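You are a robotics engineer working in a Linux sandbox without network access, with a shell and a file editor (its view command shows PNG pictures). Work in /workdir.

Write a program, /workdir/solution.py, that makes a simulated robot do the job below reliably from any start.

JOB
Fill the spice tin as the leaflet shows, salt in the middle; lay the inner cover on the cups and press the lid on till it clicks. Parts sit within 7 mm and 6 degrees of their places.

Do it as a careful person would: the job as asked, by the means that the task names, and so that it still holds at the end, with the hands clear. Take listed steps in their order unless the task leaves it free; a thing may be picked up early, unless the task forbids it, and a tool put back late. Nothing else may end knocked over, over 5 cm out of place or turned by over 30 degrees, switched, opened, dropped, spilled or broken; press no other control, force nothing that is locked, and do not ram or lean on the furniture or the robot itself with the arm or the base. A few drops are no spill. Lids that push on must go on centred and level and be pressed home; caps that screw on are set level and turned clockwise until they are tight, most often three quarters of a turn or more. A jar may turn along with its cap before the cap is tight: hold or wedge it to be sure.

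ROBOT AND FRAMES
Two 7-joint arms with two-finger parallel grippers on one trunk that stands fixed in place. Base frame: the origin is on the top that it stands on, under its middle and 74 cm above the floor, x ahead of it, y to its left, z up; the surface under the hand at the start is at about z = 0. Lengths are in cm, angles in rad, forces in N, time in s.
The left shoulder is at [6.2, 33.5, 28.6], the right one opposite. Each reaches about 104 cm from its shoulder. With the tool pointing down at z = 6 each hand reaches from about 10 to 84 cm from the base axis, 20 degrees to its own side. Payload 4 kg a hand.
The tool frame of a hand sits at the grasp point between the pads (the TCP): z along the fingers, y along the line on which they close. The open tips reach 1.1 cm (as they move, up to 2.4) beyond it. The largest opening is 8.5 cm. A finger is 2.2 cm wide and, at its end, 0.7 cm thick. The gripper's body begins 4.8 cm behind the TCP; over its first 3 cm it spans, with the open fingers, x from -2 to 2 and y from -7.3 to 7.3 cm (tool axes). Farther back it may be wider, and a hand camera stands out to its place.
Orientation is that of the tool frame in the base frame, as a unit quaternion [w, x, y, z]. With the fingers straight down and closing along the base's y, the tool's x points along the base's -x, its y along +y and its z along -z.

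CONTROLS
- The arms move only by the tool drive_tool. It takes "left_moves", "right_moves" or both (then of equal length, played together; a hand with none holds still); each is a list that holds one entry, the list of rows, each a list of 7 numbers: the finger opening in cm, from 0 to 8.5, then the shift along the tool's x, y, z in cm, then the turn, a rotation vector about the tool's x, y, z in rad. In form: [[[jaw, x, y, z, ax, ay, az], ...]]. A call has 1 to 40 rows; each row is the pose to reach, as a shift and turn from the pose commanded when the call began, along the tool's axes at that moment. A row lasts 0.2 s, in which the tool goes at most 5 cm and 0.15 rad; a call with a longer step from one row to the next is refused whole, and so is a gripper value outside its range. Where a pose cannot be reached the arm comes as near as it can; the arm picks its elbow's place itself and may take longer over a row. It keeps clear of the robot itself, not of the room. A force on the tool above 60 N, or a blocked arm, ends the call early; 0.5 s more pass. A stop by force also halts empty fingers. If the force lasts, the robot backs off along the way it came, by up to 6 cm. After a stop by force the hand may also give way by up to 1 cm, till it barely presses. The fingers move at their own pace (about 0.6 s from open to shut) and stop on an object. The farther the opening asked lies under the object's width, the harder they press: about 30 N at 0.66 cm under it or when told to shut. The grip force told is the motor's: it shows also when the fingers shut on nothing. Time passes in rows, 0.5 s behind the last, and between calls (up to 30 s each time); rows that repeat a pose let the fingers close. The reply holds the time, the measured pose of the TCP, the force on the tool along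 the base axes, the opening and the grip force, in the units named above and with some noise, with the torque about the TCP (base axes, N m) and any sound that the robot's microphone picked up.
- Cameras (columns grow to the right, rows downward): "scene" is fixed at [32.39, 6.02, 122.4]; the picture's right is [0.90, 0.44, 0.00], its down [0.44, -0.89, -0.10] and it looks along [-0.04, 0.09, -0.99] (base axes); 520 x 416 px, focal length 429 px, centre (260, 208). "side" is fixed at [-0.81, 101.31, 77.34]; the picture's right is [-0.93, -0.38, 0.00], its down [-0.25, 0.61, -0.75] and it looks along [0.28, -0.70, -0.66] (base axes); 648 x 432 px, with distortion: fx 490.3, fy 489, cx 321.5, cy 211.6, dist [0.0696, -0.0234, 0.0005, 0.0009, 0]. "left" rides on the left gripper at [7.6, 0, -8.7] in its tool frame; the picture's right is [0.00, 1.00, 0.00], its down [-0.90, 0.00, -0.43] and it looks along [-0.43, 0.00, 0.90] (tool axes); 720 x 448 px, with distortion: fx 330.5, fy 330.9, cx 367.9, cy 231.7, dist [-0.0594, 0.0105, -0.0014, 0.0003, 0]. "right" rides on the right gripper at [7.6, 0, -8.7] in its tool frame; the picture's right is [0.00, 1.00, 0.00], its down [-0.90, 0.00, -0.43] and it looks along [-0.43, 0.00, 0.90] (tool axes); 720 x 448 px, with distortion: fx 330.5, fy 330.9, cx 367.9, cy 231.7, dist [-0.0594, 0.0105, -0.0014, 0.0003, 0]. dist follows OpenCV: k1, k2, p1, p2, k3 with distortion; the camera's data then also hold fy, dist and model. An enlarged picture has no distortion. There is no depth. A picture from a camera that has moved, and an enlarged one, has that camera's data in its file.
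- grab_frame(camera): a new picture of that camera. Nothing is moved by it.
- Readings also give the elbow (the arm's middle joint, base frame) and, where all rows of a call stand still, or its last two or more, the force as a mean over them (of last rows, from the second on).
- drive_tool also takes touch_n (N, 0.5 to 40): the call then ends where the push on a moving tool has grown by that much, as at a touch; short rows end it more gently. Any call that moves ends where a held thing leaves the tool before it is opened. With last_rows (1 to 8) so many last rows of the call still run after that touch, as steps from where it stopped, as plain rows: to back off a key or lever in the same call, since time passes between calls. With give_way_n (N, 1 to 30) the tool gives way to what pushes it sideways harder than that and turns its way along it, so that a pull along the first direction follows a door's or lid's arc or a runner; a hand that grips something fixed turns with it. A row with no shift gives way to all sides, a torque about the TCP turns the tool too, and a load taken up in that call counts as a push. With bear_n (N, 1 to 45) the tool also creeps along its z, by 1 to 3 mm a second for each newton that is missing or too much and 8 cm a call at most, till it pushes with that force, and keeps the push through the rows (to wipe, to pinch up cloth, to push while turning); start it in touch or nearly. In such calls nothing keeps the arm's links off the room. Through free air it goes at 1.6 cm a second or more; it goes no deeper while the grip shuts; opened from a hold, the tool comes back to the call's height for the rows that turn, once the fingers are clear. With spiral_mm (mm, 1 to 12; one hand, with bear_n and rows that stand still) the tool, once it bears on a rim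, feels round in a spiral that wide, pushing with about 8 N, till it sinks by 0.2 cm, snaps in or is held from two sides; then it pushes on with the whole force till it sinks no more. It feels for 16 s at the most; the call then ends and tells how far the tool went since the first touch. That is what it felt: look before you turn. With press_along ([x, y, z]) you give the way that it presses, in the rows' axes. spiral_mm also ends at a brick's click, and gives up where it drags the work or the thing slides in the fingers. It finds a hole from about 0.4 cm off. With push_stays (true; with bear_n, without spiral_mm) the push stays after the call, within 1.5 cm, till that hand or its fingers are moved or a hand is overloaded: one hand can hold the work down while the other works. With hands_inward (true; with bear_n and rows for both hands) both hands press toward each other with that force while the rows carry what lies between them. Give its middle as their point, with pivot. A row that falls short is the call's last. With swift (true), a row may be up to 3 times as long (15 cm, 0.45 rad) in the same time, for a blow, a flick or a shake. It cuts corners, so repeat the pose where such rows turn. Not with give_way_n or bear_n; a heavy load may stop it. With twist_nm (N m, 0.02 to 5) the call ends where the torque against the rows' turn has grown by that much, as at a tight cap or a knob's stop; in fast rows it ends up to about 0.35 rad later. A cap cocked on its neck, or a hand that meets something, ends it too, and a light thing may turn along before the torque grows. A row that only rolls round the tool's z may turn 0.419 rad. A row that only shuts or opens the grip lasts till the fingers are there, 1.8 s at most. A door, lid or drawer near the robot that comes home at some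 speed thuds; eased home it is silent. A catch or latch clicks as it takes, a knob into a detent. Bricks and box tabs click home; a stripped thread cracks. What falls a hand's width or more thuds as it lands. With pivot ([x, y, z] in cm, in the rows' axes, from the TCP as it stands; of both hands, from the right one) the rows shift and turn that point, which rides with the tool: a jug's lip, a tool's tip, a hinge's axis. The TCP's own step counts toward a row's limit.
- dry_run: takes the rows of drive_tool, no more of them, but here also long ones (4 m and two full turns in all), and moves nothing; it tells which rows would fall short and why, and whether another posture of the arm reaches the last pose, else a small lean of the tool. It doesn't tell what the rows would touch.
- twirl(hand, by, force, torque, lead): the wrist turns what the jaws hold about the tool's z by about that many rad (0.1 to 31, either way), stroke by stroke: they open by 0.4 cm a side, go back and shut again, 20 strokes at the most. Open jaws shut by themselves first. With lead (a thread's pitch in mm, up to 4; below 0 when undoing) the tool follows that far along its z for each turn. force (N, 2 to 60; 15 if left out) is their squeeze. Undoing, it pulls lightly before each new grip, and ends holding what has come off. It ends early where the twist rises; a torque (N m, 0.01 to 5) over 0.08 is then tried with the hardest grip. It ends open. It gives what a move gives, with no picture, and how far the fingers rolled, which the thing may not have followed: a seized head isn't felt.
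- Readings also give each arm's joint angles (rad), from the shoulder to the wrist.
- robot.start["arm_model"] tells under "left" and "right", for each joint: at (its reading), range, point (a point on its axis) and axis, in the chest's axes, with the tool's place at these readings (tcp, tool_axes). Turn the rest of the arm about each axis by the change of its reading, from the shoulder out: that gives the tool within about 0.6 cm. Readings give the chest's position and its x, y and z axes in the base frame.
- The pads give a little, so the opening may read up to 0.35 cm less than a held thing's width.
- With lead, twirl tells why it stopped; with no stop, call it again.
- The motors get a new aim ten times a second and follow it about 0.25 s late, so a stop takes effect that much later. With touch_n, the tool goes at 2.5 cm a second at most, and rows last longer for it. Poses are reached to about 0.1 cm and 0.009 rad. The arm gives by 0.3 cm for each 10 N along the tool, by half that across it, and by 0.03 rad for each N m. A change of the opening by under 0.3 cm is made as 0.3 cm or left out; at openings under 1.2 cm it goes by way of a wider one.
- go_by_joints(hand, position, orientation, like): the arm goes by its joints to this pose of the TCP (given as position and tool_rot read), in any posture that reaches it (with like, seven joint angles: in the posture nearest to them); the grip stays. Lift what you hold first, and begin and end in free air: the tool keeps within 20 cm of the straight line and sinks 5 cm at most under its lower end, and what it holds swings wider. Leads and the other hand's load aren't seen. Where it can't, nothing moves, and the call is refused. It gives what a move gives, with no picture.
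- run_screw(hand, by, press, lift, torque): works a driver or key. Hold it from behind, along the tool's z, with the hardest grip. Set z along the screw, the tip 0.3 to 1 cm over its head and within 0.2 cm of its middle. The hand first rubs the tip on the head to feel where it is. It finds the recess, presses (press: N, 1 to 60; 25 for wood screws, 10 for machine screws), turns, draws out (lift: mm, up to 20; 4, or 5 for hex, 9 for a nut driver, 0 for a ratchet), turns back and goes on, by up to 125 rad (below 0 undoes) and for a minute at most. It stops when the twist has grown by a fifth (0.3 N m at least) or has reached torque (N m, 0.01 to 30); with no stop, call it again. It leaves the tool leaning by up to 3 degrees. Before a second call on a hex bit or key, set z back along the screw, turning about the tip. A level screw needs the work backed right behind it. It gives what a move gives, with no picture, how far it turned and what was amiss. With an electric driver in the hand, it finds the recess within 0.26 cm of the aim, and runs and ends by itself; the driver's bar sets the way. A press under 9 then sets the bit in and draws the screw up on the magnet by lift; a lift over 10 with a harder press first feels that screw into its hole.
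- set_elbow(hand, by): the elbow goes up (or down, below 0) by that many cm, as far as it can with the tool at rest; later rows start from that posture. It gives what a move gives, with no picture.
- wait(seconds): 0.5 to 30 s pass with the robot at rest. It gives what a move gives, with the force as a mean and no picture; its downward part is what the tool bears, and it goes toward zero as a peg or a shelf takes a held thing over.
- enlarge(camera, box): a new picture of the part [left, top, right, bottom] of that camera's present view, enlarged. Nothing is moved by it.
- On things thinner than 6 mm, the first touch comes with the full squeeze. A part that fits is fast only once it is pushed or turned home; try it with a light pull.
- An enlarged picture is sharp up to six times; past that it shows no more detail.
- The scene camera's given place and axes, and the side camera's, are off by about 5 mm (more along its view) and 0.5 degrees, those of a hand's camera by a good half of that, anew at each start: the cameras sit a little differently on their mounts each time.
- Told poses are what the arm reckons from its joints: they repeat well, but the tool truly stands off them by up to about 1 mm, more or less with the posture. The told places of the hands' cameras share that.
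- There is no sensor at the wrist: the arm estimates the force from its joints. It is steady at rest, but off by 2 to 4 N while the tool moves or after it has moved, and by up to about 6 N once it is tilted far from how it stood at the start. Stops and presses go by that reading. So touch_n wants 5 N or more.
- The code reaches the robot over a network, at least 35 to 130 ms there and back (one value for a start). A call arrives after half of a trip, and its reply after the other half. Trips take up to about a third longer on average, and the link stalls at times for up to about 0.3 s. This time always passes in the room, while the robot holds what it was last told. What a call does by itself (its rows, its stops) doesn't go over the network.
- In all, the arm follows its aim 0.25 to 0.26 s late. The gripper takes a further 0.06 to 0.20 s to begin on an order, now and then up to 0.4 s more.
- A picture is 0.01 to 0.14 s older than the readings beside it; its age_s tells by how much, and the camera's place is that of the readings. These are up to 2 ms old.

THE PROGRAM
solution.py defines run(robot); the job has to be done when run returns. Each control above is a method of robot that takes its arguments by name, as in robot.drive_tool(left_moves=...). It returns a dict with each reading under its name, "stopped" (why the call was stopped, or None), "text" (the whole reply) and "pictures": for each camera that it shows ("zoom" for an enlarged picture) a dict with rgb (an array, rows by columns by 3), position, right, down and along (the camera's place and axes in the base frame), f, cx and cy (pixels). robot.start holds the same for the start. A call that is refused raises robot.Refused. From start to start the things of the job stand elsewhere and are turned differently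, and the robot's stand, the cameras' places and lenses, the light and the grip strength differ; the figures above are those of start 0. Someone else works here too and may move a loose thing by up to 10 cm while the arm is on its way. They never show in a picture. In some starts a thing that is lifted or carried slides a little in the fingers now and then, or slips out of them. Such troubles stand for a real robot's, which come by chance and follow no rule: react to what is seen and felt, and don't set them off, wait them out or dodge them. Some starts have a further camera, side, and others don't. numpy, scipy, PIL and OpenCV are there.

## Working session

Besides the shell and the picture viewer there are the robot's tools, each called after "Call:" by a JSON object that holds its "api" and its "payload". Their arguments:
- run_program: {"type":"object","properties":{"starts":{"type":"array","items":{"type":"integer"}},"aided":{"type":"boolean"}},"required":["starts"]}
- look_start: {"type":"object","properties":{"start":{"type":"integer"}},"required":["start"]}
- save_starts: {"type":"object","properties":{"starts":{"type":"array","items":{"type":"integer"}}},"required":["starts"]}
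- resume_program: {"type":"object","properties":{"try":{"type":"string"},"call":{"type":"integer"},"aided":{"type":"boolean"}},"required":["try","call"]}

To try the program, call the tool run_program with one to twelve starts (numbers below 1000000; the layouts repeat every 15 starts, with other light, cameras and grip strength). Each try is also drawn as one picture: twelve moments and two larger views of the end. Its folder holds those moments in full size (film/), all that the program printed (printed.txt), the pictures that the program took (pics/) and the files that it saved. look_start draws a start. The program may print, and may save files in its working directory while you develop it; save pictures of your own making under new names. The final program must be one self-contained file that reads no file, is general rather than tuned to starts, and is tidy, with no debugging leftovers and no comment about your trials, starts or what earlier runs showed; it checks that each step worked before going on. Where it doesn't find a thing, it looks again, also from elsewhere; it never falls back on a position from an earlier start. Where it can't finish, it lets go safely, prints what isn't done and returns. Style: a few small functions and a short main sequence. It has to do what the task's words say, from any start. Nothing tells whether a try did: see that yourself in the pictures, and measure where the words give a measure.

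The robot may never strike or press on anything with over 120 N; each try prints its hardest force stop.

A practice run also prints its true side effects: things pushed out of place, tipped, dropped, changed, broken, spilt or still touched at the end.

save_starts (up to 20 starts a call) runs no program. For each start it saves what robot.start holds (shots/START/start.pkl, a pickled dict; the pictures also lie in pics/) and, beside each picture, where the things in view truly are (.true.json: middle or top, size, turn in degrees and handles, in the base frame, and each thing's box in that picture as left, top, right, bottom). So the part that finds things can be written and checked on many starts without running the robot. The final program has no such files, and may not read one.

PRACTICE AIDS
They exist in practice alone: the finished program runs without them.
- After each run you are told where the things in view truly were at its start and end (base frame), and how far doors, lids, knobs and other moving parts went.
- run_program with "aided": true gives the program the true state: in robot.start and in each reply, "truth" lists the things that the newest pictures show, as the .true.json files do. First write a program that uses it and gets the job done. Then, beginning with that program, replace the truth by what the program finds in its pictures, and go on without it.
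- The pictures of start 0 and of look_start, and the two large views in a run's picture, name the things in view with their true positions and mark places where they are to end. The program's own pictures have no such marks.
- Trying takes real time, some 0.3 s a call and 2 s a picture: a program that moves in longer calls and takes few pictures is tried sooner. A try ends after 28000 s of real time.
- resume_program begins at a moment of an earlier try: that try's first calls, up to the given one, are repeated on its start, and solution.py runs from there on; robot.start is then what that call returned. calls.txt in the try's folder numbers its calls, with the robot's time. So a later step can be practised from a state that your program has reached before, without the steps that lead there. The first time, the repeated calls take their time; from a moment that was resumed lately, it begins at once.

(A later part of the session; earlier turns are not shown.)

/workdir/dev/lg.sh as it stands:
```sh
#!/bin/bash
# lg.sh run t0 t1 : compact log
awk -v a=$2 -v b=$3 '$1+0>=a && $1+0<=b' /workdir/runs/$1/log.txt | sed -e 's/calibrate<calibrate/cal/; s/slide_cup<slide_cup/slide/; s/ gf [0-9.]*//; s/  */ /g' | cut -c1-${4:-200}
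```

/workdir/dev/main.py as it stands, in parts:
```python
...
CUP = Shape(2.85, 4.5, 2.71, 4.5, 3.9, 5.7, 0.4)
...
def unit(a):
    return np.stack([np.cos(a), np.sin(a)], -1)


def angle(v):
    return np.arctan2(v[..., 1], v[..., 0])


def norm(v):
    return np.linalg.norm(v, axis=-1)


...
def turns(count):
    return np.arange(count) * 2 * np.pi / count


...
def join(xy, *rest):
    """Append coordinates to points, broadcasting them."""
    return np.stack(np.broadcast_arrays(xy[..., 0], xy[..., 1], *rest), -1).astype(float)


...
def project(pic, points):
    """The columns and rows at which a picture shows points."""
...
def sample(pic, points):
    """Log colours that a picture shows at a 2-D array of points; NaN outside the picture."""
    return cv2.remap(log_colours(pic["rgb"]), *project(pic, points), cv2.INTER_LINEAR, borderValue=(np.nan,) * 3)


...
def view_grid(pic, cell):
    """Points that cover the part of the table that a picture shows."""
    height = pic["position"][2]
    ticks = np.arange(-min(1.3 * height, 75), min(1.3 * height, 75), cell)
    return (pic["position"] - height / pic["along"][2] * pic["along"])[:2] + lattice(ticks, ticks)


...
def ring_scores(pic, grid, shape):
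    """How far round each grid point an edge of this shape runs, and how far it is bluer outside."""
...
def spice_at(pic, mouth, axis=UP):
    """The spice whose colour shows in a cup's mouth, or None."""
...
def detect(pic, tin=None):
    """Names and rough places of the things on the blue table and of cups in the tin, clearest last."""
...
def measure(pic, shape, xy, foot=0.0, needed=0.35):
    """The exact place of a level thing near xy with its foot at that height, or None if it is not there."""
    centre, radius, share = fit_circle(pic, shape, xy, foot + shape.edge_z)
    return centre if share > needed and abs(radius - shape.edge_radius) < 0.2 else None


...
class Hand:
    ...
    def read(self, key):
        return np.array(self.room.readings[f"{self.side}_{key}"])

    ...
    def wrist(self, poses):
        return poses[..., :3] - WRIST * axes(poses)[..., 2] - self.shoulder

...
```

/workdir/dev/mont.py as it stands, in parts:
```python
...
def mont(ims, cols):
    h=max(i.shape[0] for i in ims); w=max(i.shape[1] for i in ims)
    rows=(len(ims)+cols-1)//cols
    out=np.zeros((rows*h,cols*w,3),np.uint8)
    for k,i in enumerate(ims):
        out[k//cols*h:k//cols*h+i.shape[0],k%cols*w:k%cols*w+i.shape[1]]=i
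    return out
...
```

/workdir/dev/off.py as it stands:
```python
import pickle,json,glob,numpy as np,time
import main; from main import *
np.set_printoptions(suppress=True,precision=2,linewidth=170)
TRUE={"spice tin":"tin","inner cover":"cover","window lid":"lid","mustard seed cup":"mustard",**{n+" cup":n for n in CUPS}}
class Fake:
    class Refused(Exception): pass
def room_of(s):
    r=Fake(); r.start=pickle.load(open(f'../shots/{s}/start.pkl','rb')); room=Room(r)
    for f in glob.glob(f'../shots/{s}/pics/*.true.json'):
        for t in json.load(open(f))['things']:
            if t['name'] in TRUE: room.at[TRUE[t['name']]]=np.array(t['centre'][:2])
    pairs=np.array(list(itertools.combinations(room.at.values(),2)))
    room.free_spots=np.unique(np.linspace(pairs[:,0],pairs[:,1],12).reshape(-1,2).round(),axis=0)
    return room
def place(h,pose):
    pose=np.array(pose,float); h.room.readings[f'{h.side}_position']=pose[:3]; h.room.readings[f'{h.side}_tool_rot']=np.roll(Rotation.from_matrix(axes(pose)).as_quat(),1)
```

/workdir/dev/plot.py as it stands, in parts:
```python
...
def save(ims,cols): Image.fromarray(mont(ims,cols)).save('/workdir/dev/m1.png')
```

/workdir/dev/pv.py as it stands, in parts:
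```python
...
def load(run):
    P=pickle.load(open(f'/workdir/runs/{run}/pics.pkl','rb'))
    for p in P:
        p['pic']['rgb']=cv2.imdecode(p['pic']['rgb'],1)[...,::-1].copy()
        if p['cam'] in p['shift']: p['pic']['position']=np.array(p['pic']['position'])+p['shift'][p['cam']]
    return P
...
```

```bash
cd /workdir/dev; for r in 45 47 50; do echo == $r; grep -E "LIE|RESCUE|HOLD|TROUBLE|DRY" ../runs/025_start$r/log.txt | sed 's/  */ /g' | cut -c1-170 | head -$([ $r = 50 ] && echo 110 || echo 12); done
```

```text
== 45
 70.0 HOLD coriander [36.14 3.22 5.35 -0.79 -0. ] rest 3.90 0.00
 87.8 TROUBLE pick_up laid
 109.9 LIE coriander [35.24 11.5 6.23 -0.58 -0.76 0.29] tilt 73 match 0.31 true [36.8, -1.2, 2.9] tilt 90
 144.4 LIE coriander [18.79 1.26 7.11 0.32 0.16 0.94] tilt 21 match 0.37 true [36.8, -1.2, 2.9] tilt 90
 177.3 LIE coriander [21.92 -6.63 3.11 0.34 -0.41 0.85] tilt 32 match 0.37 true [36.8, -1.2, 2.9] tilt 90
 202.9 LIE coriander [47.44 20.17 12.85 1. -0.03 0.02] tilt 89 match 0.34 true [36.8, -1.2, 2.9] tilt 90
 233.2 LIE coriander [39.46 -2.14 7.09 0.8 0.31 0.51] tilt 59 match 0.34 true [36.8, -1.2, 2.9] tilt 90
 262.6 LIE coriander [ 23.98 -23.29 9.72 -0.16 0.79 0.6 ] tilt 53 match 0.31 true [36.8, -1.2, 2.9] tilt 90
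 287.7 LIE coriander [25.51 25.84 7.03 0.01 -0.76 0.65] tilt 49 match 0.31 true [36.8, -1.2, 2.9] tilt 90
 317.3 LIE coriander [ 40.61 -18.29 2.94 0.46 0.05 0.89] tilt 27 match 0.32 true [36.8, -1.2, 2.9] tilt 90
 345.9 LIE coriander [54.62 24.43 8.87 -0.34 -0.93 0.17] tilt 80 match 0.40 true [36.8, -1.2, 2.9] tilt 90
 376.2 LIE coriander [ 5.19 0.18 9.22 1. -0. 0.07] tilt 86 match 0.39 true [36.8, -1.2, 2.9] tilt 90
== 47
 307.7 HOLD coriander [38.35 3.12 5.35 -0.79 -0. ] rest 3.90 0.00
 328.0 TROUBLE pick_up laid
 351.3 LIE coriander [40.84 12.07 11.88 -0.11 -0.99 0.06] tilt 87 match 0.33 true [38.5, 2.7, 2.9] tilt 90
 379.2 LIE coriander [10.44 2.32 9.26 -0. -0.07 1. ] tilt 4 match 0.35 true [38.5, 2.7, 2.9] tilt 90
 401.9 LIE coriander [39.85 -1.02 6.09 -0.42 -0.68 0.6 ] tilt 53 match 0.31 true [38.5, 2.7, 2.9] tilt 90
 431.7 LIE coriander [41.21 21.07 11.85 -0.24 -0.29 0.93] tilt 22 match 0.38 true [38.5, 2.7, 2.9] tilt 90
 457.4 LIE coriander [48.34 14.34 9.96 0.39 -0.17 0.9 ] tilt 25 match 0.35 true [38.5, 2.7, 2.9] tilt 90
 483.6 LIE coriander [10.14 0.36 9.67 0.76 -0.42 0.49] tilt 60 match 0.29 true [38.5, 2.7, 2.9] tilt 90
 511.8 LIE coriander [17.43 9.37 7.98 0.6 0.56 0.57] tilt 55 match 0.32 true [38.5, 2.7, 2.9] tilt 90
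 540.9 LIE coriander [ 44.4 -15.45 8.33 0.84 0.09 0.54] tilt 58 match 0.31 true [38.5, 2.7, 2.9] tilt 90
 562.2 LIE coriander [41.97 5.38 3.07 0.47 0.14 0.87] tilt 30 match 0.39 true [38.5, 2.7, 2.9] tilt 90
 594.3 LIE coriander [ 4.47 -0.05 9.72 0.55 0.03 0.83] tilt 34 match 0.43 true [38.5, 2.7, 2.9] tilt 90
== 50
 86.7 HOLD coriander [9.56 5.66 5.29 0.26 0. ] rest 3.90 0.00
 93.1 TROUBLE set_down<pick_up the coriander is not in the fingers
 123.7 HOLD coriander [12.98 6.66 5.32 0.53 -0. ] rest 3.90 0.00
 169.3 HOLD chilli [36.04 20.96 5.33 0.53 -0. ] rest 3.90 0.00
 172.2 TROUBLE pick_up<pick_up the chilli is not in the fingers
 193.5 HOLD chilli [36.1 20.97 5.33 0.52 0. ] rest 3.90 0.00
 212.9 TROUBLE pick_up laid
 233.0 LIE chilli [33.46 37.63 2.62 -0.48 0.88 0.02] tilt 89 match 0.71 true [33.4, 37.5, 2.8] tilt 90
 251.6 LIE chilli [33.38 37.65 2.62 -0.46 0.89 0.03] tilt 88 match 0.73 true [33.4, 37.5, 2.8] tilt 90
 251.6 RESCUE chilli [33.38 37.65 2.62 -0.46 0.89 0.03] [-0.46 0.89 0.03] true [33.4, 37.5, 2.8] tilt 90
 275.2 HOLD chilli [32.36 39.57 3.6 2.05 0.8 ] rest 3.40 -0.74
 316.6 HOLD chilli [32.93 39.09 5.34 0.26 0.01] rest 3.90 0.00
 358.8 DRY pick_up<pick_up right hand would fall short: row 22, 23, 24, 25, 26 (row 22: the arm would meet the robot's body; short by 2.5 cm and 0.105 rad; another postur
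 373.9 HOLD turmeric [ 2.83 15.96 5.26 0.26 0.35] rest 3.90 0.35
 376.9 TROUBLE pick_up<pick_up the turmeric is not in the fingers
 431.0 HOLD turmeric [ 1.8 15.79 5.23 -2.62 0.35] rest 3.90 0.35
 453.1 TROUBLE pick_up laid
 472.7 LIE turmeric [33.29 37.74 2.56 -0.47 0.88 0.03] tilt 88 match 0.71 true [33.3, 37.6, 2.8] tilt 90
 490.6 LIE turmeric [33.31 37.78 2.57 -0.47 0.88 0.04] tilt 88 match 0.73 true [33.3, 37.6, 2.8] tilt 90
 490.6 RESCUE turmeric [33.31 37.78 2.57 -0.47 0.88 0.04] [-0.47 0.88 0.04] true [33.3, 37.6, 2.8] tilt 90
 512.1 HOLD turmeric [32.31 39.62 3.62 2.05 0.81] rest 3.40 -0.73
 552.9 HOLD turmeric [32.96 39.13 5.33 0.26 -0. ] rest 3.90 0.00
 592.4 HOLD cumin [-7.09 9.24 5.22 2.1 -0. ] rest 3.90 0.00
 596.0 TROUBLE pick_up<pick_up the cumin is not in the fingers
 626.9 HOLD cumin [-6.1 9.78 5.28 2.09 -0. ] rest 3.90 0.00
 648.8 TROUBLE pick_up laid
 666.9 LIE cumin [33.41 38.91 2.59 -0.46 0.89 0.04] tilt 88 match 0.71 true [33.4, 38.8, 2.8] tilt 90
 685.6 LIE cumin [33.41 38.93 2.57 -0.47 0.88 0.05] tilt 87 match 0.72 true [33.4, 38.8, 2.8] tilt 90
 685.6 RESCUE cumin [33.41 38.93 2.57 -0.47 0.88 0.05] [-0.47 0.88 0.05] true [33.4, 38.8, 2.8] tilt 90
 708.0 HOLD cumin [32.47 40.92 3.6 2.06 0.8 ] rest 3.40 -0.72
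 748.6 HOLD cumin [32.77 39.19 5.29 0.25 -0. ] rest 3.90 0.00
 797.8 HOLD fennel [27.58 29.21 5.34 0.53 0. ] rest 3.90 0.00
 807.5 TROUBLE set_down<pick_up the right hand did not get where it was sent
 827.4 TROUBLE pick_up<pick_up the fennel is not where it was
 859.2 LIE fennel [28.85 30.24 2.7 0.86 -0.52 0. ] tilt 90 match 0.65 true [28.8, 30.2, 2.9] tilt 90
 877.1 LIE fennel [28.89 30.23 2.6 0.86 -0.51 0.02] tilt 89 match 0.67 true [28.8, 30.2, 2.9] tilt 90
 877.1 RESCUE fennel [28.89 30.23 2.6 0.86 -0.51 0.02] [ 0.86 -0.51 0.02] true [28.8, 30.2, 2.9] tilt 90
 898.9 HOLD fennel [30.62 29.19 3.72 -0.54 0.7 ] rest 3.40 -0.85
 952.6 HOLD fennel [29.9 29.09 5.29 1.05 -0. ] rest 3.90 0.00
 970.5 DRY park<inspect right hand would fall short: row 5, 6, 7, 8, 9, 10, 11, 12, 13, 14, 15, 16, 17, 18, 19, 20, 21, 22, 23, 24, 25, 26 (row 5: the arm would meet the 
 997.6 HOLD mustard [41.1 27.76 5.27 -0.26 -0. ] rest 3.90 0.00
1014.9 TROUBLE pick_up laid
1040.1 LIE mustard [29.94 13.75 8.19 -0.21 0.95 0.21] tilt 78 match 0.39 true [41.2, 28.3, 2.8] tilt 90
1061.7 LIE mustard [22.01 18.06 7.41 0.8 0.4 0.44] tilt 64 match 0.40 true [41.2, 28.3, 2.8] tilt 90
1088.0 LIE mustard [29.18 9.15 8.16 0.61 0.7 0.36] tilt 69 match 0.41 true [41.2, 28.3, 2.8] tilt 90
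1109.5 LIE mustard [51.75 54.94 4.12 -0.05 -0.06 1. ] tilt 5 match 0.32 true [41.2, 28.3, 2.8] tilt 90
1135.7 LIE mustard [42.63 27.5 3.01 0.36 -0.33 0.87] tilt 29 match 0.35 true [41.2, 28.3, 2.8] tilt 90
1162.6 LIE mustard [37.79 1.06 8.54 0.06 0.9 0.44] tilt 64 match 0.40 true [41.2, 28.3, 2.8] tilt 90
1184.6 LIE mustard [18.84 35.89 6.67 0.21 0.77 0.6 ] tilt 53 match 0.38 true [41.2, 28.3, 2.8] tilt 90
1219.6 LIE mustard [43.7 24.54 3.25 0.13 -0.59 0.8 ] tilt 37 match 0.33 true [41.2, 28.3, 2.8] tilt 90
1247.3 LIE mustard [64.41 58.31 6.71 -0.05 -0.01 1. ] tilt 3 match 0.29 true [41.2, 28.3, 2.8] tilt 90
1261.3 DRY search_at<find right hand would fall short: row 22, 23, 24, 25, 26 (row 22: the arm would meet the robot's body; short by 6.4 cm and 0.332 rad; no clear postur
1261.3 DRY search_at<find right hand would fall short: row 25, 26 (row 25: the arm would meet the other arm; short by 1.5 cm and 0.017 rad; no clear posture reaches the l
1261.3 DRY search_at<find right hand would fall short: row 22, 23, 24, 25, 26 (row 22: the arm would meet the robot's body; short by 6.3 cm and 0.297 rad; no clear postur
1261.3 DRY search_at<find right hand would fall short: row 25, 26 (row 25: the arm would meet the other arm; short by 2.5 cm and 0.035 rad; no clear posture reaches the l
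1272.8 DRY search_at<find right hand would fall short: row 25, 26 (row 25: the arm would meet the other arm; short by 1.9 cm and 0.087 rad; no clear posture reaches the l
1279.0 DRY search_at<find right hand would fall short: row 25, 26 (row 25: the arm would meet the other arm; short by 0.2 cm and 0.052 rad; no clear posture reaches the l
1287.3 LIE mustard [17.15 12.88 9.46 -0.2 0.43 0.88] tilt 28 match 0.57 true [41.2, 28.3, 2.8] tilt 90
1306.1 LIE mustard [21.41 7.14 7.06 -0.12 0.75 0.65] tilt 50 match 0.50 true [41.2, 28.3, 2.8] tilt 90
1306.1 RESCUE mustard [21.41 7.14 7.06 -0.12 0.75 0.65] None true [41.2, 28.3, 2.8] tilt 90
1335.5 HOLD mustard [21.17 7.25 8.91 -1.68 0.7 ] rest 2.85 -0.02
1336.9 TROUBLE rescue<rescue the mustard is not in the fingers
1360.1 LIE mustard [18.73 10.89 7.22 0.62 0.27 0.73] tilt 43 match 0.41 true [41.2, 28.3, 2.8] tilt 90
1383.6 LIE mustard [18.01 11.17 9.16 -0.05 0.32 0.95] tilt 19 match 0.39 true [41.2, 28.3, 2.8] tilt 90
1411.0 LIE mustard [29.02 -6.28 8.38 -0.96 0.06 0.27] tilt 74 match 0.36 true [41.2, 28.3, 2.8] tilt 90
1434.4 LIE mustard [21.88 18.27 7. 0.76 0.2 0.62] tilt 52 match 0.40 true [41.2, 28.3, 2.8] tilt 90
1456.4 LIE mustard [24.71 11.98 6.85 -0.08 0. 1. ] tilt 5 match 0.43 true [41.2, 28.3, 2.8] tilt 90
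1482.7 LIE mustard [28.34 7.98 7.16 0.13 -0.11 0.99] tilt 10 match 0.32 true [41.2, 28.3, 2.8] tilt 90
1512.0 LIE mustard [ 2. -2.19 3.18 -0.26 -0.39 0.88] tilt 28 match 0.36 true [41.2, 28.3, 2.8] tilt 90
1549.5 LIE mustard [18.28 10.65 7.17 -0.17 -0.33 0.93] tilt 22 match 0.53 true [41.2, 28.3, 2.8] tilt 90
1568.4 LIE mustard [18.27 10.81 7.33 -0.22 -0.43 0.88] tilt 29 match 0.38 true [41.2, 28.3, 2.8] tilt 90
1595.9 LIE mustard [37.92 -0.29 9.34 0.39 0.15 0.91] tilt 25 match 0.33 true [41.2, 28.3, 2.8] tilt 90
1618.3 LIE mustard [29.83 13.37 7.57 -0.11 0.95 0.3 ] tilt 72 match 0.39 true [41.2, 28.3, 2.8] tilt 90
1631.0 TROUBLE search_at<find the right hand did not get where it was sent
1655.2 DRY search_at<find left hand would fall short: row 25, 26 (row 25: the arm would meet the other arm; short by 0.6 cm and 0.017 rad; no clear posture reaches the la
1674.0 LIE mustard [ 28.67 -17.59 11.35 -0.73 -0.68 0.01] tilt 89 match 0.29 true [41.2, 28.3, 2.8] tilt 90
1700.4 LIE mustard [18.5 34.7 2.47 -0.09 0.19 0.98] tilt 12 match 0.48 true [41.2, 28.3, 2.8] tilt 90
1714.8 LIE mustard [18.44 34.95 2.25 -0.05 0.06 1. ] tilt 4 match 0.55 true [41.2, 28.3, 2.8] tilt 90
1714.8 RESCUE mustard [18.44 34.95 2.25 -0.05 0.06 1. ] None true [41.2, 28.3, 2.8] tilt 90
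1732.5 HOLD mustard [19.07 34.25 2.96 -0.8 0.81] rest 2.85 -0.69
1764.7 LIE mustard [41.22 28.47 2.74 -0.5 0.87 0.05] tilt 87 match 0.57 true [41.2, 28.3, 2.8] tilt 90
1781.8 LIE mustard [41.18 28.44 2.59 -0.48 0.87 0.06] tilt 86 match 0.62 true [41.2, 28.3, 2.8] tilt 90
1781.8 RESCUE mustard [41.18 28.44 2.59 -0.48 0.87 0.06] [-0.48 0.87 0.06] true [41.2, 28.3, 2.8] tilt 90
1798.9 HOLD mustard [40.25 30.28 3.67 -1.07 -0.7 ] rest 3.42 0.80
1836.2 HOLD mustard [38.95 28.83 5.23 -0. 0. ] rest 3.90 0.00
1844.8 TROUBLE set_into_tin the mustard has slid in the fingers
1871.8 HOLD mustard [36.02 25.96 5.28 -0.26 0. ] rest 3.90 0.00
1897.9 TROUBLE pick_up<pick_up the salt is not where it was
1917.3 LIE salt [32.7 39.39 2.64 -0.5 0.87 0.03] tilt 88 match 0.69 true [32.7, 39.3, 2.8] tilt 90
1941.1 LIE salt [32.64 39.43 2.6 -0.48 0.88 0.04] tilt 88 match 0.70 true [32.7, 39.3, 2.8] tilt 90
1941.1 RESCUE salt [32.64 39.43 2.6 -0.48 0.88 0.04] [-0.48 0.88 0.04] true [32.7, 39.3, 2.8] tilt 90
1957.9 HOLD salt [31.57 41.21 3.52 -1.06 -0.8 ] rest 3.40 0.73
2003.5 HOLD salt [32.96 39.13 5.28 0.26 0.01] rest 3.90 0.00
2022.0 TROUBLE pick_up laid
2039.3 LIE salt [33.48 38.86 2.59 -0.52 0.85 0.02] tilt 89 match 0.69 true [33.4, 38.7, 2.8] tilt 90
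2056.1 LIE salt [33.45 38.91 2.61 -0.52 0.85 0.05] tilt 87 match 0.71 true [33.4, 38.7, 2.8] tilt 90
2056.1 RESCUE salt [33.45 38.91 2.61 -0.52 0.85 0.05] [-0.52 0.85 0.05] true [33.4, 38.7, 2.8] tilt 90
2078.8 HOLD salt [33.03 39.51 3.54 2.12 0.8 ] rest 2.00 -0.72
2082.5 TROUBLE rescue<rescue the salt is not in the fingers
2105.1 HOLD salt [37.06 33.78 5.32 0. -0. ] rest 3.90 0.00
2138.1 HOLD cover [52.25 41.81 2.77 0.26 -0. ] rest 1.40 0.00
2193.1 HOLD lid [ -5.71 -18.98 4.25 2.36 0.35] rest 3.00 0.35
2196.3 TROUBLE pick_up<pick_up the lid is not in the fingers
2201.2 DRY inspect right hand would fall short: row 2, 3, 4, 5, 6, 7, 8, 9, 10, 11, 12, 23, 24, 25, 26 (row 2: the arm would meet the robot's body; short by 0.9 cm and 0.
2222.1 HOLD lid [ -5.75 -18.65 4.34 2.36 0.35] rest 3.00 0.35
2231.6 TROUBLE set_into_tin the lid has slid in the fingers
2280.4 HOLD lid [35.97 34.01 4.38 0. -0. ] rest 3.00 0.00
```

```bash
cd /workdir/dev; python - <<'E'
from main import *; from pv import load
np.set_printoptions(suppress=True,precision=1,linewidth=200)
for run,t0,t1,xy in (('025_start45',87,112,(36.8,-1.2)),('025_start47',327,352,(38.5,2.7)),('025_start50',1014,1041,(41.2,28.3))):
    for p in load(run):
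        if t0<=p['clock']<=t1:
            d=[(n,q) for n,q in detect(p['pic'])]
            print(run,p['clock'],p['cam'],'at lying cup:',[(n,q,measure(p['pic'],CUP,q) is not None) for n,q in d if norm(q-xy)<3],'salt:',[q for n,q in d if n=='salt'])
E
./lg.sh 025_start47 0 75 150 | grep -v "^.*DRY" | head -50; ./lg.sh 025_start50 800 812 260;  ./lg.sh 025_start50 1622 1632 260
```

```text
025_start45 87.8 scene at lying cup: [] salt: [array([18.6, 43.9])]
025_start45 98.1 left at lying cup: [('salt', array([37.1, -0.7]), False)] salt: [array([37.1, -0.7])]
025_start45 104.2 left at lying cup: [] salt: []
025_start45 109.9 left at lying cup: [] salt: []
025_start45 109.9 scene at lying cup: [] salt: []
025_start47 328.0 scene at lying cup: [] salt: []
025_start47 333.4 left at lying cup: [('salt', array([37.9,  2.5]), False)] salt: [array([37.9,  2.5])]
025_start47 343.7 left at lying cup: [] salt: []
025_start47 351.3 left at lying cup: [('salt', array([38.5,  2.4]), False)] salt: [array([38.5,  2.4])]
025_start47 351.3 scene at lying cup: [] salt: []
025_start50 1014.9 scene at lying cup: [] salt: [array([17.7, 35.4])]
025_start50 1024.3 left at lying cup: [('salt', array([41.1, 28.8]), False)] salt: [array([41.1, 28.8])]
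025_start50 1030.1 left at lying cup: [] salt: [array([18.4, 35. ])]
025_start50 1040.1 left at lying cup: [('salt', array([40.8, 28. ]), False)] salt: [array([40.8, 28. ])]
025_start50 1040.1 scene at lying cup: [] salt: [array([17.7, 35.4])]
 11.9 #2 park<survey right [ 35.99 -14.64 22.56 1.57 -0. ] w 8.53 F [-1.9 0.9 -1.4] q [ 0.8 0.2 0.4 1.9 -0.1 1. 1.1] el 2 
 15.8 #3 park<survey right [ 33.9 -32.97 20.03 -0. 0. ] w 8.53 F [-0.5 0.6 -0.7] q [ 0.6 0.1 0.7 2.2 -0.1 0.9 0.1] el 1 
 20.8 #5 park<survey left [15.61 67.63 19.99 1.3 0. ] w 8.53 F [ 0.8 -0.6 -0.3] q [-0.7 0.3 0.7 2. -0.2 1. 0.3] el -6 
 20.8 #6 pic 0 scene survey
 20.8 #7 pic 1 scene find<survey
 30.8 #9 search_at<find<survey left [35.62 18.61 17.12 0. -0. ] w 8.53 F [ 0.1 0.5 -1. ] q [ 0.4 0.2 -0.1 2.1 0. 0.8 -0.5] el 1 
 30.8 #10 pic 2 left search_at<find<survey
 30.8 FIT search_at<find<survey coriander [29.89 17.86] dr 0.19 q 0.06 moved 1.00 err [-8.61 14.76]
 37.1 #12 search_at<find<survey left [28.02 23.13 16.97 2.09 0.01] w 8.53 F [ 0.9 -0.8 -0.3] q [ 0.6 0. 0.2 2.3 -0. 0.8 -2.5] el 0 
 37.1 #13 pic 3 left search_at<find<survey
 37.1 FIT search_at<find<survey coriander [30.41 17.94] dr -0.21 q 0.07 moved 0.71 err [-8.09 14.84]
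 43.3 #15 search_at<find<survey left [28.14 18.8 16.99 0. 0.01] w 8.53 F [0.3 0.3 0.2] q [ 0.5 0.1 -0. 2.3 0. 0.8 -0.6] el 1 
 48.0 #16 search_at<find<survey left [27.98 14.35 16.97 -2.09 0. ] w 8.53 F [ 0.3 0.1 -0.4] q [ 0.4 0.2 -0.3 2.2 0.1 0.8 1.3] el 2 
 48.0 #17 pic 4 left search_at<find<survey
 48.0 FIT search_at<find<survey coriander [30.92 18.09] dr -0.34 q 0.06 moved 0.68 err [-7.58 14.99]
 48.0 #18 pic 5 scene find<survey
 56.0 #20 park<search_at<find<survey left [25.97 45.98 17.08 -0.4 0. ] w 8.53 F [ 1. -1.8 -0.3] q [-0.3 0. 0.3 2.3 -0. 0.8 1. ] el -0 
 60.2 #21 park<search_at<find<survey left [15.67 67.66 19.96 1.3 0. ] w 8.53 F [ 0.6 -0.8 0.7] q [-0.7 0.3 0.8 2. -0.3 1. 0.3] el -7 
 65.4 #23 search_at<find<survey right [ 25.64 -11.7 18.69 2.09 0.01] w 8.53 F [-1.5 -0.6 -1.2] q [ 1. 0.1 0.2 2.2 -0. 0.9 1.3] el 1 
 70.2 #24 search_at<find<survey right [11.95 14.35 17.03 -2.09 0. ] w 8.53 F [-0.7 0.3 -1.2] q [ 1.3 0.6 -0.3 1.6 0.2 1. 2.6] el -5 
 70.2 #25 pic 6 right search_at<find<survey
 70.2 FIT search_at<find<survey turmeric [13.73 19.25] dr -0.19 q 0.05 moved 1.00 err [0.93 7.95]
 801.6 #389 pick_up<pick_up right [27.57 29.19 14.58 0.53 0. ] w 5.59 F [ 0.1 0.5 -1.2] q [ 1.2 1. -0.1 0.8 0.1 1.4 -0.7] el -2 
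 801.6 #390 pic 100 right pick_up<pick_up
 801.6 FIT pick_up<pick_up fennel [27.59 29.16] dr -0.01 q 0.76 moved 0.02 err [-0.01 -0.04]
 807.5 #392 set_down<pick_up right [28.91 29.71 14.73 2.41 -0.97] w 5.59 F [-0.1 1.4 -4.4] q [ 0.4 1.3 -1.2 1.2 0.2 0.9 1.4] el -18 ['the right upper arm leant on something, up to 50 N', 'stops so far: 1', 'stopped in row 22 (right hand): the arm was blocked; 
 807.5 TROUBLE set_down<pick_up the right hand did not get where it was sent
 811.2 ELBOW
 811.2 #393 set_down<free_hands right [29.02 29.72 14.81 2.41 -0.97] w 5.59 F [-1.7 0.6 -0.7] q [ 0.7 1. -0.2 1.2 -0.9 1.1 2.1] el -4 ['the right upper arm leant on something, up to 15 N', 'stops so far: 1']
1631.0 #746 search_at<find right [32.1 7.35 15.93 2.54 0.01] w 8.51 F [-2.2 1.4 0.6] q [ 0.3 1. -1.3 1.6 0.9 1.3 0.8] el -22 ['the right upper arm leant on something, up to 46 N', 'hardest press of base, trunk or arm so far: 32 N', 'stops so far: 2', 'stopped 
1631.0 TROUBLE search_at<find the right hand did not get where it was sent
1631.0 #747 pic 204 scene find
```

```bash
cd /workdir/dev; grep -l "leant" ../runs/*/log.txt; grep -h "leant" ../runs/02*/log.txt | sed 's/  */ /g' | cut -c1-420; ./lg.sh 025_start50 1600 1645 200 | grep -v FIT; grep -h "^CAL\| CAL" ../runs/022*/log.txt | cut -c8- | head -20; python - <<'E'
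from off import *
r=room_of(110); print(r.leaflet, r.back, [h.shoulder for h in r.hands])
E
```

```text
../runs/025_start50/log.txt
 807.5 #392 set_down<pick_up right [28.91 29.71 14.73 2.41 -0.97] w 5.59 gf 16.7 F [-0.1 1.4 -4.4] q [ 0.4 1.3 -1.2 1.2 0.2 0.9 1.4] el -18 ['the right upper arm leant on something, up to 50 N', 'stops so far: 1', 'stopped in row 22 (right hand): the arm was blocked; the commanded pose is now the measured one']
 811.2 #393 set_down<free_hands right [29.02 29.72 14.81 2.41 -0.97] w 5.59 gf 17.8 F [-1.7 0.6 -0.7] q [ 0.7 1. -0.2 1.2 -0.9 1.1 2.1] el -4 ['the right upper arm leant on something, up to 15 N', 'stops so far: 1']
1631.0 #746 search_at<find right [32.1 7.35 15.93 2.54 0.01] w 8.51 gf 0.0 F [-2.2 1.4 0.6] q [ 0.3 1. -1.3 1.6 0.9 1.3 0.8] el -22 ['the right upper arm leant on something, up to 46 N', 'hardest press of base, trunk or arm so far: 32 N', 'stops so far: 2', 'stopped in row 8 (right hand): the arm was blocked (upper arm on something outside); the commanded pose is now']
1607.1 #736 search_at<find right [39.67 18.76 17.02 -1.05 -0.01] w 8.51 F [ 0.3 0.5 -1.3] q [ 1.2 0.9 0.4 1. -0.3 1.3 -1.9] el 5 ['stops so far: 1']
1607.1 #737 pic 200 right search_at<find
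1612.7 #739 search_at<find right [39.59 27.51 17.1 1.05 -0. ] w 8.51 F [-1.8 -0.9 0.3] q [ 1.1 1.1 0. 0.4 -0. 1.6 -0. ] el -1 ['stops so far: 1']
1612.7 #740 pic 201 right search_at<find
1618.3 #742 search_at<find right [32.29 23.11 16.93 -3.14 -0. ] w 8.51 F [-1.8 1.5 -0.1] q [ 1. 0.9 -0.4 1. 0.3 1.3 1.8] el -6 ['stops so far: 1']
1618.3 #743 pic 202 right search_at<find
1618.3 LIE mustard [29.83 13.37 7.57 -0.11 0.95 0.3 ] tilt 72 match 0.39 true [41.2, 28.3, 2.8] tilt 90
1618.3 #744 pic 203 scene find
1631.0 #746 search_at<find right [32.1 7.35 15.93 2.54 0.01] w 8.51 F [-2.2 1.4 0.6] q [ 0.3 1. -1.3 1.6 0.9 1.3 0.8] el -22 ['the right upper arm leant on something, up to 46 N', 'hardest press of ba
1631.0 TROUBLE search_at<find the right hand did not get where it was sent
1631.0 #747 pic 204 scene find
1635.1 ELBOW
1635.1 #748 search_at<find right [32.11 7.35 15.93 2.54 0.01] w 8.51 F [0. 0.1 0.2] q [ 0.8 0.6 -0.3 1.6 0.2 1. 1.4] el -5 ['hardest press of base, trunk or arm so far: 32 N', 'stops so far: 2']
1639.7 #750 search_at<find right [ 24.66 -21.35 17.01 0.79 -0. ] w 8.51 F [-1.8 -1. 0. ] q [ 0.8 -0. 0.2 2.4 -0. 0.8 0.2] el -1 ['hardest press of base, trunk or arm so far: 32 N', 'stops so far: 2']
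1639.7 #751 pic 205 right search_at<find
CAL right [-0.15 -0.19  0.29]
CAL left [ 0.14 -0.29 -0.35]
CAL right [ 0.32  0.15 -0.37]
CAL left [ 0.13 -0.04 -0.4 ]
CAL right [ 0.14 -0.1  -0.41]
CAL left [-0.25 -0.08 -0.29]
CAL right [-0.05 -0.12  0.04]
CAL left [ 0.02 -0.22 -0.28]
CAL right [-0.35  0.24  0.56]
CAL left [ 0.34  0.44 -0.29]
CAL right [-0.35  0.28 -0.06]
CAL left [ 0.19  0.13 -0.45]
CAL right [ 0.05 -0.17 -0.  ]
CAL left [ 0.06 -0.21  0.12]
CAL right [ 0.13 -0.06 -0.42]
CAL left [0.54 0.32 0.09]
CAL right [-0.04  0.02 -0.25]
CAL left [ 0.14 -0.17  0.11]
CAL right [ 0.27  0.27 -0.47]
CAL left [-0.33 -0.26  0.19]
[40.04  5.47 -0.8 ] -0.7909100306100403 [array([  6.  , -33.01,  28.58]), array([ 6.  , 32.99, 28.58])]
```

View /workdir/runs/025_start50/film.png

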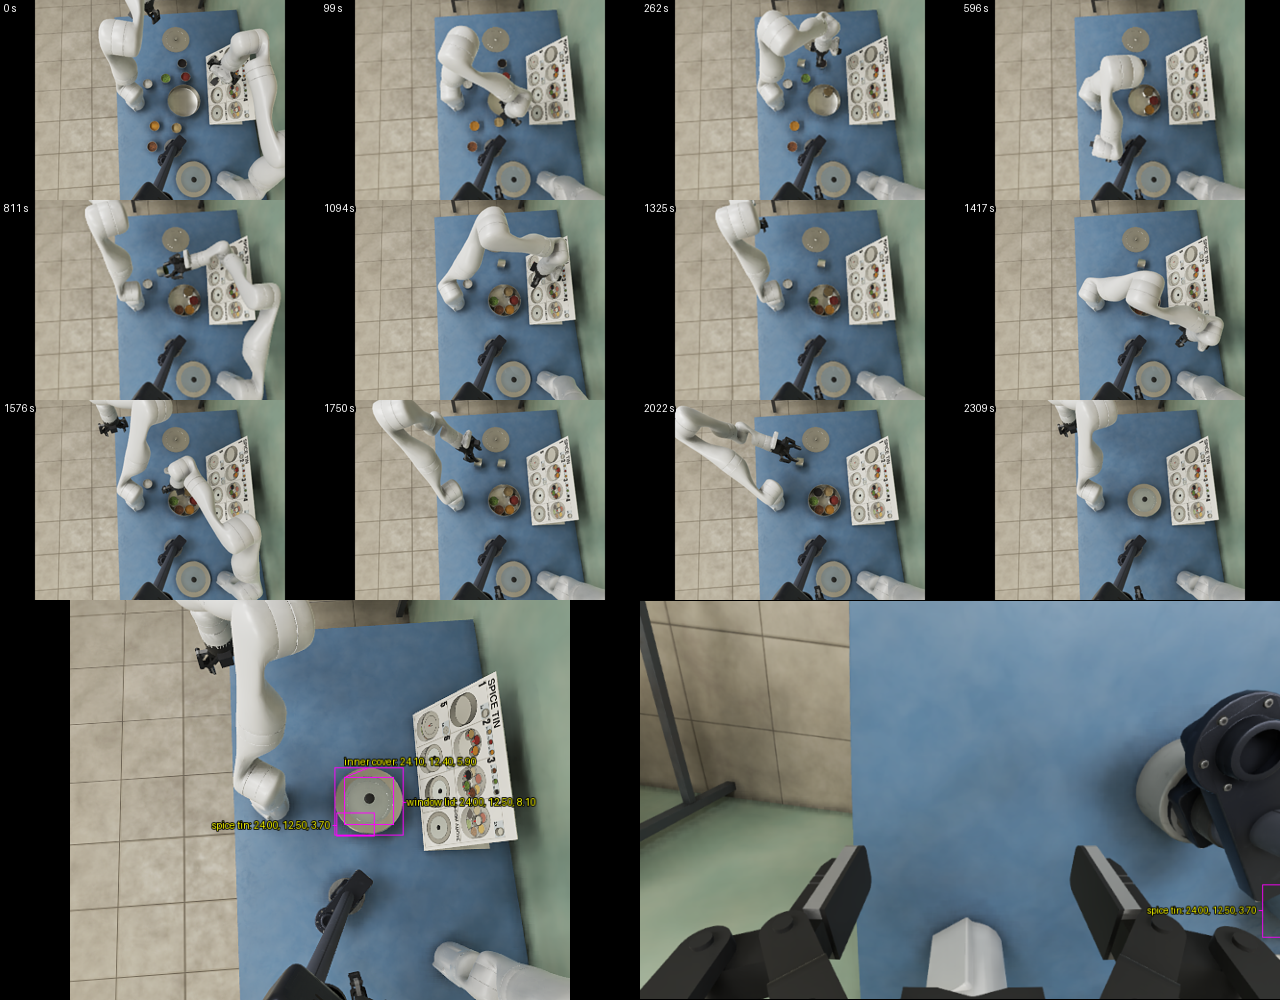

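```bash
cd /workdir/dev; cat > elb.py <<'E'
import re,sys,glob,numpy as np
from off import *
rooms={}
for run in sorted(sum([glob.glob(f'../runs/{a}*') for a in sys.argv[1:]],[])):
    try: L=open(run+'/log.txt').read().split('\n')
    except Exception: continue
    s=int(run.split('start')[1])%15
    if s not in rooms:
        import os
        cache=pickle.load(open('rooms.pkl','rb')) if os.path.exists('rooms.pkl') else {}
        if s not in cache:
            r=room_of(105+s); r.robot=None; r.readings={k:v for k,v in r.readings.items() if k!='pictures'}; cache[s]=r; pickle.dump(cache,open('rooms.pkl','wb'))
        rooms[s]=cache[s]
    room=rooms[s]; prev={}; worst={'left':99,'right':99}; big=[]
    for l in L:
        m=re.search(r'#\d+ (\S*) (left|right) \[([^\]]*)\].* q \[([^\]]*)\] el (-?\d+)',l)
        if not m: continue
        h=room.hands[m[2]=='left']; p=np.array(m[3].split(),float); el=int(m[5]); w=h.wrist(p); span=norm(w)
        along=(42**2+span**2-31.4**2)/(2*span); rad=np.sqrt(max(42**2-along**2,0)); d=w/span; side=np.r_[unit(angle(w)+np.pi/2),0]; up=np.cross(d,side)
        e=h.shoulder+along*d+el*side+np.sqrt(max(rad**2-el**2,0))*up
        g=22.3-(e[:2]-room.leaflet[:2])@unit(room.leaflet[2]); worst[m[2]]=min(worst[m[2]],g)
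        if abs(el)>15 and m[2] in prev and abs(prev[m[2]][1])<13: big.append(f"    {m[1][:22]:22} {m[2]} {prev[m[2]][0]} el {prev[m[2]][1]} -> {p} el {el} q [{m[4]}] wall {g:.0f}")
        prev[m[2]]=(p,el)
    print(run[8:],'layout',s,{k:round(v) for k,v in worst.items()},'shoulder-wall %.0f'%(22.3-(room.hands[0].shoulder[:2]-room.leaflet[:2])@unit(room.leaflet[2]))); print(*big,sep='\n') if big else 0
E
python elb.py 020 022 025 | sed 's/  */ /g' | cut -c1-190
```

```text
020_start10 layout 10 {'left': 39, 'right': 45} shoulder-wall 64
 set_into_tin left [13.99 1.96 14.46 -0.52 0. ] el 10 -> [30.4 15.78 14.53 -2.1 0. ] el 20 q [-0.3 0.6 -1.3 2.2 0.8 1. 0.6] wall 44
020_start2 layout 2 {'left': 39, 'right': 36} shoulder-wall 56
020_start3 layout 3 {'left': 39, 'right': 52} shoulder-wall 73
020_start5 layout 5 {'left': 37, 'right': 18} shoulder-wall 18
 calibrate<calibrate right [24.08 12.25 16.94 1.31 -0. ] el 9 -> [24.16 12.34 17.02 -0.26 0. ] el 16 q [ 1.8 0.7 1.1 1.6 -0.7 1.2 -0.9] wall 43
020_start6 layout 6 {'left': 46, 'right': 50} shoulder-wall 67
020_start7 layout 7 {'left': 43, 'right': 45} shoulder-wall 62
020_start8 layout 8 {'left': 34, 'right': 44} shoulder-wall 60
020_start9 layout 9 {'left': 36, 'right': 55} shoulder-wall 77
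022_start11 layout 11 {'left': 37, 'right': 43} shoulder-wall 63
022_start12 layout 12 {'left': 38, 'right': 51} shoulder-wall 73
022_start13 layout 13 {'left': 45, 'right': 40} shoulder-wall 59
 calibrate<calibrate left [28.72 20.91 17.05 -0.52 0. ] el 7 -> [28.61 20.84 16.97 -2.09 -0. ] el 16 q [-0.6 0.4 -1.4 2.3 0.6 0.9 0.9] wall 54
022_start14 layout 14 {'left': 38, 'right': 43} shoulder-wall 60
022_start15 layout 0 {'left': 38, 'right': 48} shoulder-wall 65
022_start16 layout 1 {'left': 36, 'right': 39} shoulder-wall 52
 find left [ 9.51 62.73 19.84 1.45 -0. ] el -8 -> [35.21 29.2 14.57 1.6 -0.01] el -18 q [ 1.2 0.5 1.4 2.3 -0.7 0.9 -0.9] wall 53
022_start19 layout 4 {'left': 31, 'right': 50} shoulder-wall 69
022_start20 layout 5 {'left': 46, 'right': 15} shoulder-wall 18
022_start5 layout 5 {'left': 43, 'right': 14} shoulder-wall 18
022_start8 layout 8 {'left': 35, 'right': 39} shoulder-wall 60
025_start45 layout 0 {'left': 33, 'right': 33} shoulder-wall 65
 set_down<pick_up left [36.2 3.14 14.55 -0.79 0. ] el 9 -> [36.51 0.21 14.43 -2.1 -1.15] el 28 q [-0.5 1.6 -1.5 1.8 0.6 0.9 1.2] wall 33
 search_at<find left [40.98 -1.04 16.91 -0. 0.01] el -11 -> [34.66 3.86 17.01 1.83 0. ] el -20 q [ 1.6 0.7 1.3 1.9 -0.7 1.2 -1.9] wall 67
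 search_at<find left [49.6 15.74 16.91 -0.26 0.01] el 11 -> [48.44 11.45 17.05 -2.35 -0. ] el 20 q [-0.2 0.9 -1.2 1.6 0.8 1.3 1.2] wall 37
025_start47 layout 2 {'left': 34, 'right': 33} shoulder-wall 56
 search_at<find<survey right [29.28 2.24 17. 0.26 -0.01] el 10 -> [30.56 -2.3 17.01 -1.58 0. ] el 18 q [ 1.7 0.6 1.3 1.9 -0.7 1.1 -1.7] wall 62
 search_at<find<survey left [51.52 18.74 17.02 0. 0. ] el -9 -> [43.96 22.93 17. 2.09 -0. ] el -19 q [ 1.1 0.6 1.3 1.9 -0.7 1.1 -1.6] wall 48
 search_at<find left [43.34 21.54 17.03 0.52 0. ] el -11 -> [35.45 22.5 17. 2.36 0. ] el -21 q [ 1.4 0.6 1.6 2.2 -0.7 1.1 -1.8] wall 56
 search_at<find left [43.87 36.34 17. 0.27 0. ] el -10 -> [35.38 38.48 17.05 2.36 0.01] el -20 q [ 0.9 0.6 1.6 2.2 -0.7 1.1 -1.3] wall 47
025_start50 layout 5 {'left': 32, 'right': 2} shoulder-wall 18
 set_down<pick_up left [36.09 20.96 14.58 0.52 0. ] el 1 -> [32.33 40.17 14.47 -1.05 -1.15] el 28 q [-1.9 1.3 -1.2 2.2 0.1 0.8 1.9] wall 103
 search_at<find left [-10.36 19.4 14.46 -2.2 -0.01] el 8 -> [ 7.76 11.03 16.9 2.36 -0. ] el 31 q [ 0.5 1. -2. 2.3 0.9 1.4 1. ] wall 32
 set_down<pick_up left [ 1.75 15.79 14.48 -2.62 0.35] el 11 -> [22.75 23.88 14.46 -2.59 -0.65] el 29 q [-0.9 1.1 -1.5 2.2 0.5 1.2 1.6] wall 71
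 set_down<pick_up left [-6.15 9.81 14.52 2.09 -0. ] el 12 -> [19.41 22.26 14.54 -2.72 -0.74] el 20 q [-0.6 0.8 -1. 2.2 0.1 1. 2.2] wall 63
 set_down<pick_up right [27.57 29.19 14.58 0.53 0. ] el -2 -> [28.91 29.71 14.73 2.41 -0.97] el -18 q [ 0.4 1.3 -1.2 1.2 0.2 0.9 1.4] wall 2
 set_down<pick_up left [41.11 27.81 14.51 -0.26 -0.01] el 2 -> [40.39 29.11 14.51 -1.05 -1.14] el 28 q [-1.6 1.3 -1.2 2.4 0. 0.2 1.7] wall 94
 search_at<find left [21.44 -6.12 17.05 -1.57 -0. ] el 7 -> [16.87 -6.31 17.05 2.62 0. ] el 16 q [ 0.6 0.6 -1. 1.8 0.6 1.1 1.8] wall 42
 search_at<find left [39.74 2.87 16.99 -1.05 0. ] el -7 -> [39.65 11.44 16.96 1.05 -0. ] el -16 q [ 1.3 0.6 1.2 1.9 -0.6 1.1 -1. ] wall 45
 search_at<find right [32.29 23.11 16.93 -3.14 -0. ] el -6 -> [32.1 7.35 15.93 2.54 0.01] el -22 q [ 0.3 1. -1.3 1.6 0.9 1.3 0.8] wall 3
 rescue<rescue left [46.25 19.83 16.95 -1.05 -0. ] el 6 -> [40.14 30.18 14.55 -1.06 -0.7 ] el 18 q [-1.3 0.7 -1.1 2.3 -0.3 0.4 1.8] wall 79
```

```bash
cd /workdir/dev; python - <<'E'
import main
from main import *; from pv import load, mont, Image
np.set_printoptions(suppress=True,precision=2,linewidth=200)
xy=np.array([38.5,3.1]); ims=[]
for k,p in enumerate(load('025_start47')):
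    if p['clock']>300: break
    pic=p['pic']; u,v=project(pic,np.r_[xy,4.5][None]); H,W=pic['rgb'].shape[:2]
    if not(0<u[0]<W and 0<v[0]<H) or (p['cam']=='scene' and k>12): continue
    grid=view_grid(pic,0.25); r,b=ring_scores(pic,grid,CUP); m=norm(grid-xy)<2
    if not m.any(): print(k,'off grid'); continue
    s=np.minimum(r,b)*m; q=grid.reshape(-1,2)[s.argmax()]
    col=np.exp(np.nanmedian(sample(pic,join(xy+1.2*unit(turns(24))[None],4.5))[0],0))-20
    print(k,p['clock'],p['cam'],'uv',u,v,'score %.2f r %.2f b %.2f'%(s.max(),r.ravel()[s.argmax()],b.ravel()[s.argmax()]),spice_at(pic,np.r_[q,4.5]),col.round())
    w=24 if p['cam']=='scene' else 70
    ims.append(cv2.resize(cv2.getRectSubPix(pic['rgb'],(2*w,2*w),(float(u[0]),float(v[0]))),(160,160))); cv2.putText(ims[-1],str(k),(3,14),0,.5,(255,0,0),2)
Image.fromarray(mont(ims[:24],8)).save('m1.png')
E
```

```text
0 20.8 scene uv [332.45] [198.03] score 0.93 r 0.93 b 0.94 coriander [127. 111.  77.]
1 20.8 scene uv [332.45] [198.03] score 0.94 r 0.94 b 0.95 coriander [131. 115.  81.]
2 30.8 left uv [603.73] [157.78] score 0.97 r 0.97 b 0.97 coriander [120. 104.  71.]
3 37.1 left uv [360.06] [414.04] score 0.97 r 0.97 b 0.97 coriander [123. 104.  68.]
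4 48.0 left uv [136.38] [133.07] score 0.97 r 0.97 b 0.97 coriander [96. 83. 58.]
5 48.0 scene uv [332.45] [198.03] score 0.93 r 0.93 b 0.94 coriander [118. 104.  73.]
8 87.1 right uv [498.65] [412.21] score 0.75 r 0.75 b 0.81 coriander [82. 70. 46.]
9 87.1 scene uv [332.45] [198.03] score 0.68 r 0.68 b 0.75 coriander [108.  96.  68.]
10 92.9 right uv [457.49] [302.27] score 0.84 r 0.84 b 0.90 coriander [77. 64. 42.]
11 103.1 right uv [263.4] [268.31] score 0.87 r 0.87 b 0.95 coriander [76. 63. 41.]
12 110.6 right uv [360.33] [156.19] score 0.97 r 0.97 b 0.97 coriander [110.  94.  62.]
16 127.7 left uv [603.24] [156.12] score 0.97 r 0.97 b 0.97 coriander [107.  93.  64.]
17 133.8 left uv [360.48] [414.39] score 0.96 r 0.96 b 0.96 coriander [125. 107.  70.]
18 144.9 left uv [138.73] [135.99] score 0.97 r 0.97 b 0.97 coriander [119. 103.  70.]
20 167.1 right uv [0.04] [244.23] score 0.40 r 0.40 b 0.40 None [84. 70. 45.]
22 184.0 right uv [498.64] [410.25] score 0.72 r 0.72 b 0.82 coriander [85. 71. 48.]
24 189.5 right uv [460.28] [301.14] score 0.76 r 0.76 b 0.84 coriander [82. 69. 46.]
25 199.4 right uv [265.17] [269.04] score 0.88 r 0.88 b 0.95 coriander [92. 77. 51.]
26 204.4 right uv [358.59] [154.68] score 0.97 r 0.97 b 0.97 coriander [112.  96.  64.]
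33 243.0 left uv [545.55] [340.21] score 0.24 r 0.24 b 0.39 mustard [34. 34. 29.]
34 248.9 left uv [202.41] [355.24] score 0.17 r 0.17 b 0.19 mustard [25. 27. 26.]
37 269.1 right uv [262.29] [356.34] score 0.66 r 0.66 b 0.74 coriander [91. 76. 47.]
38 273.7 right uv [546.91] [310.06] score 0.67 r 0.68 b 0.67 coriander [87. 73. 45.]
40 288.3 left uv [548.4] [314.8] score 0.61 r 0.61 b 0.65 coriander [111.  95.  67.]
42 297.6 left uv [110.82] [28.43] score 0.52 r 0.52 b 0.52 coriander [110.  95.  64.]
```

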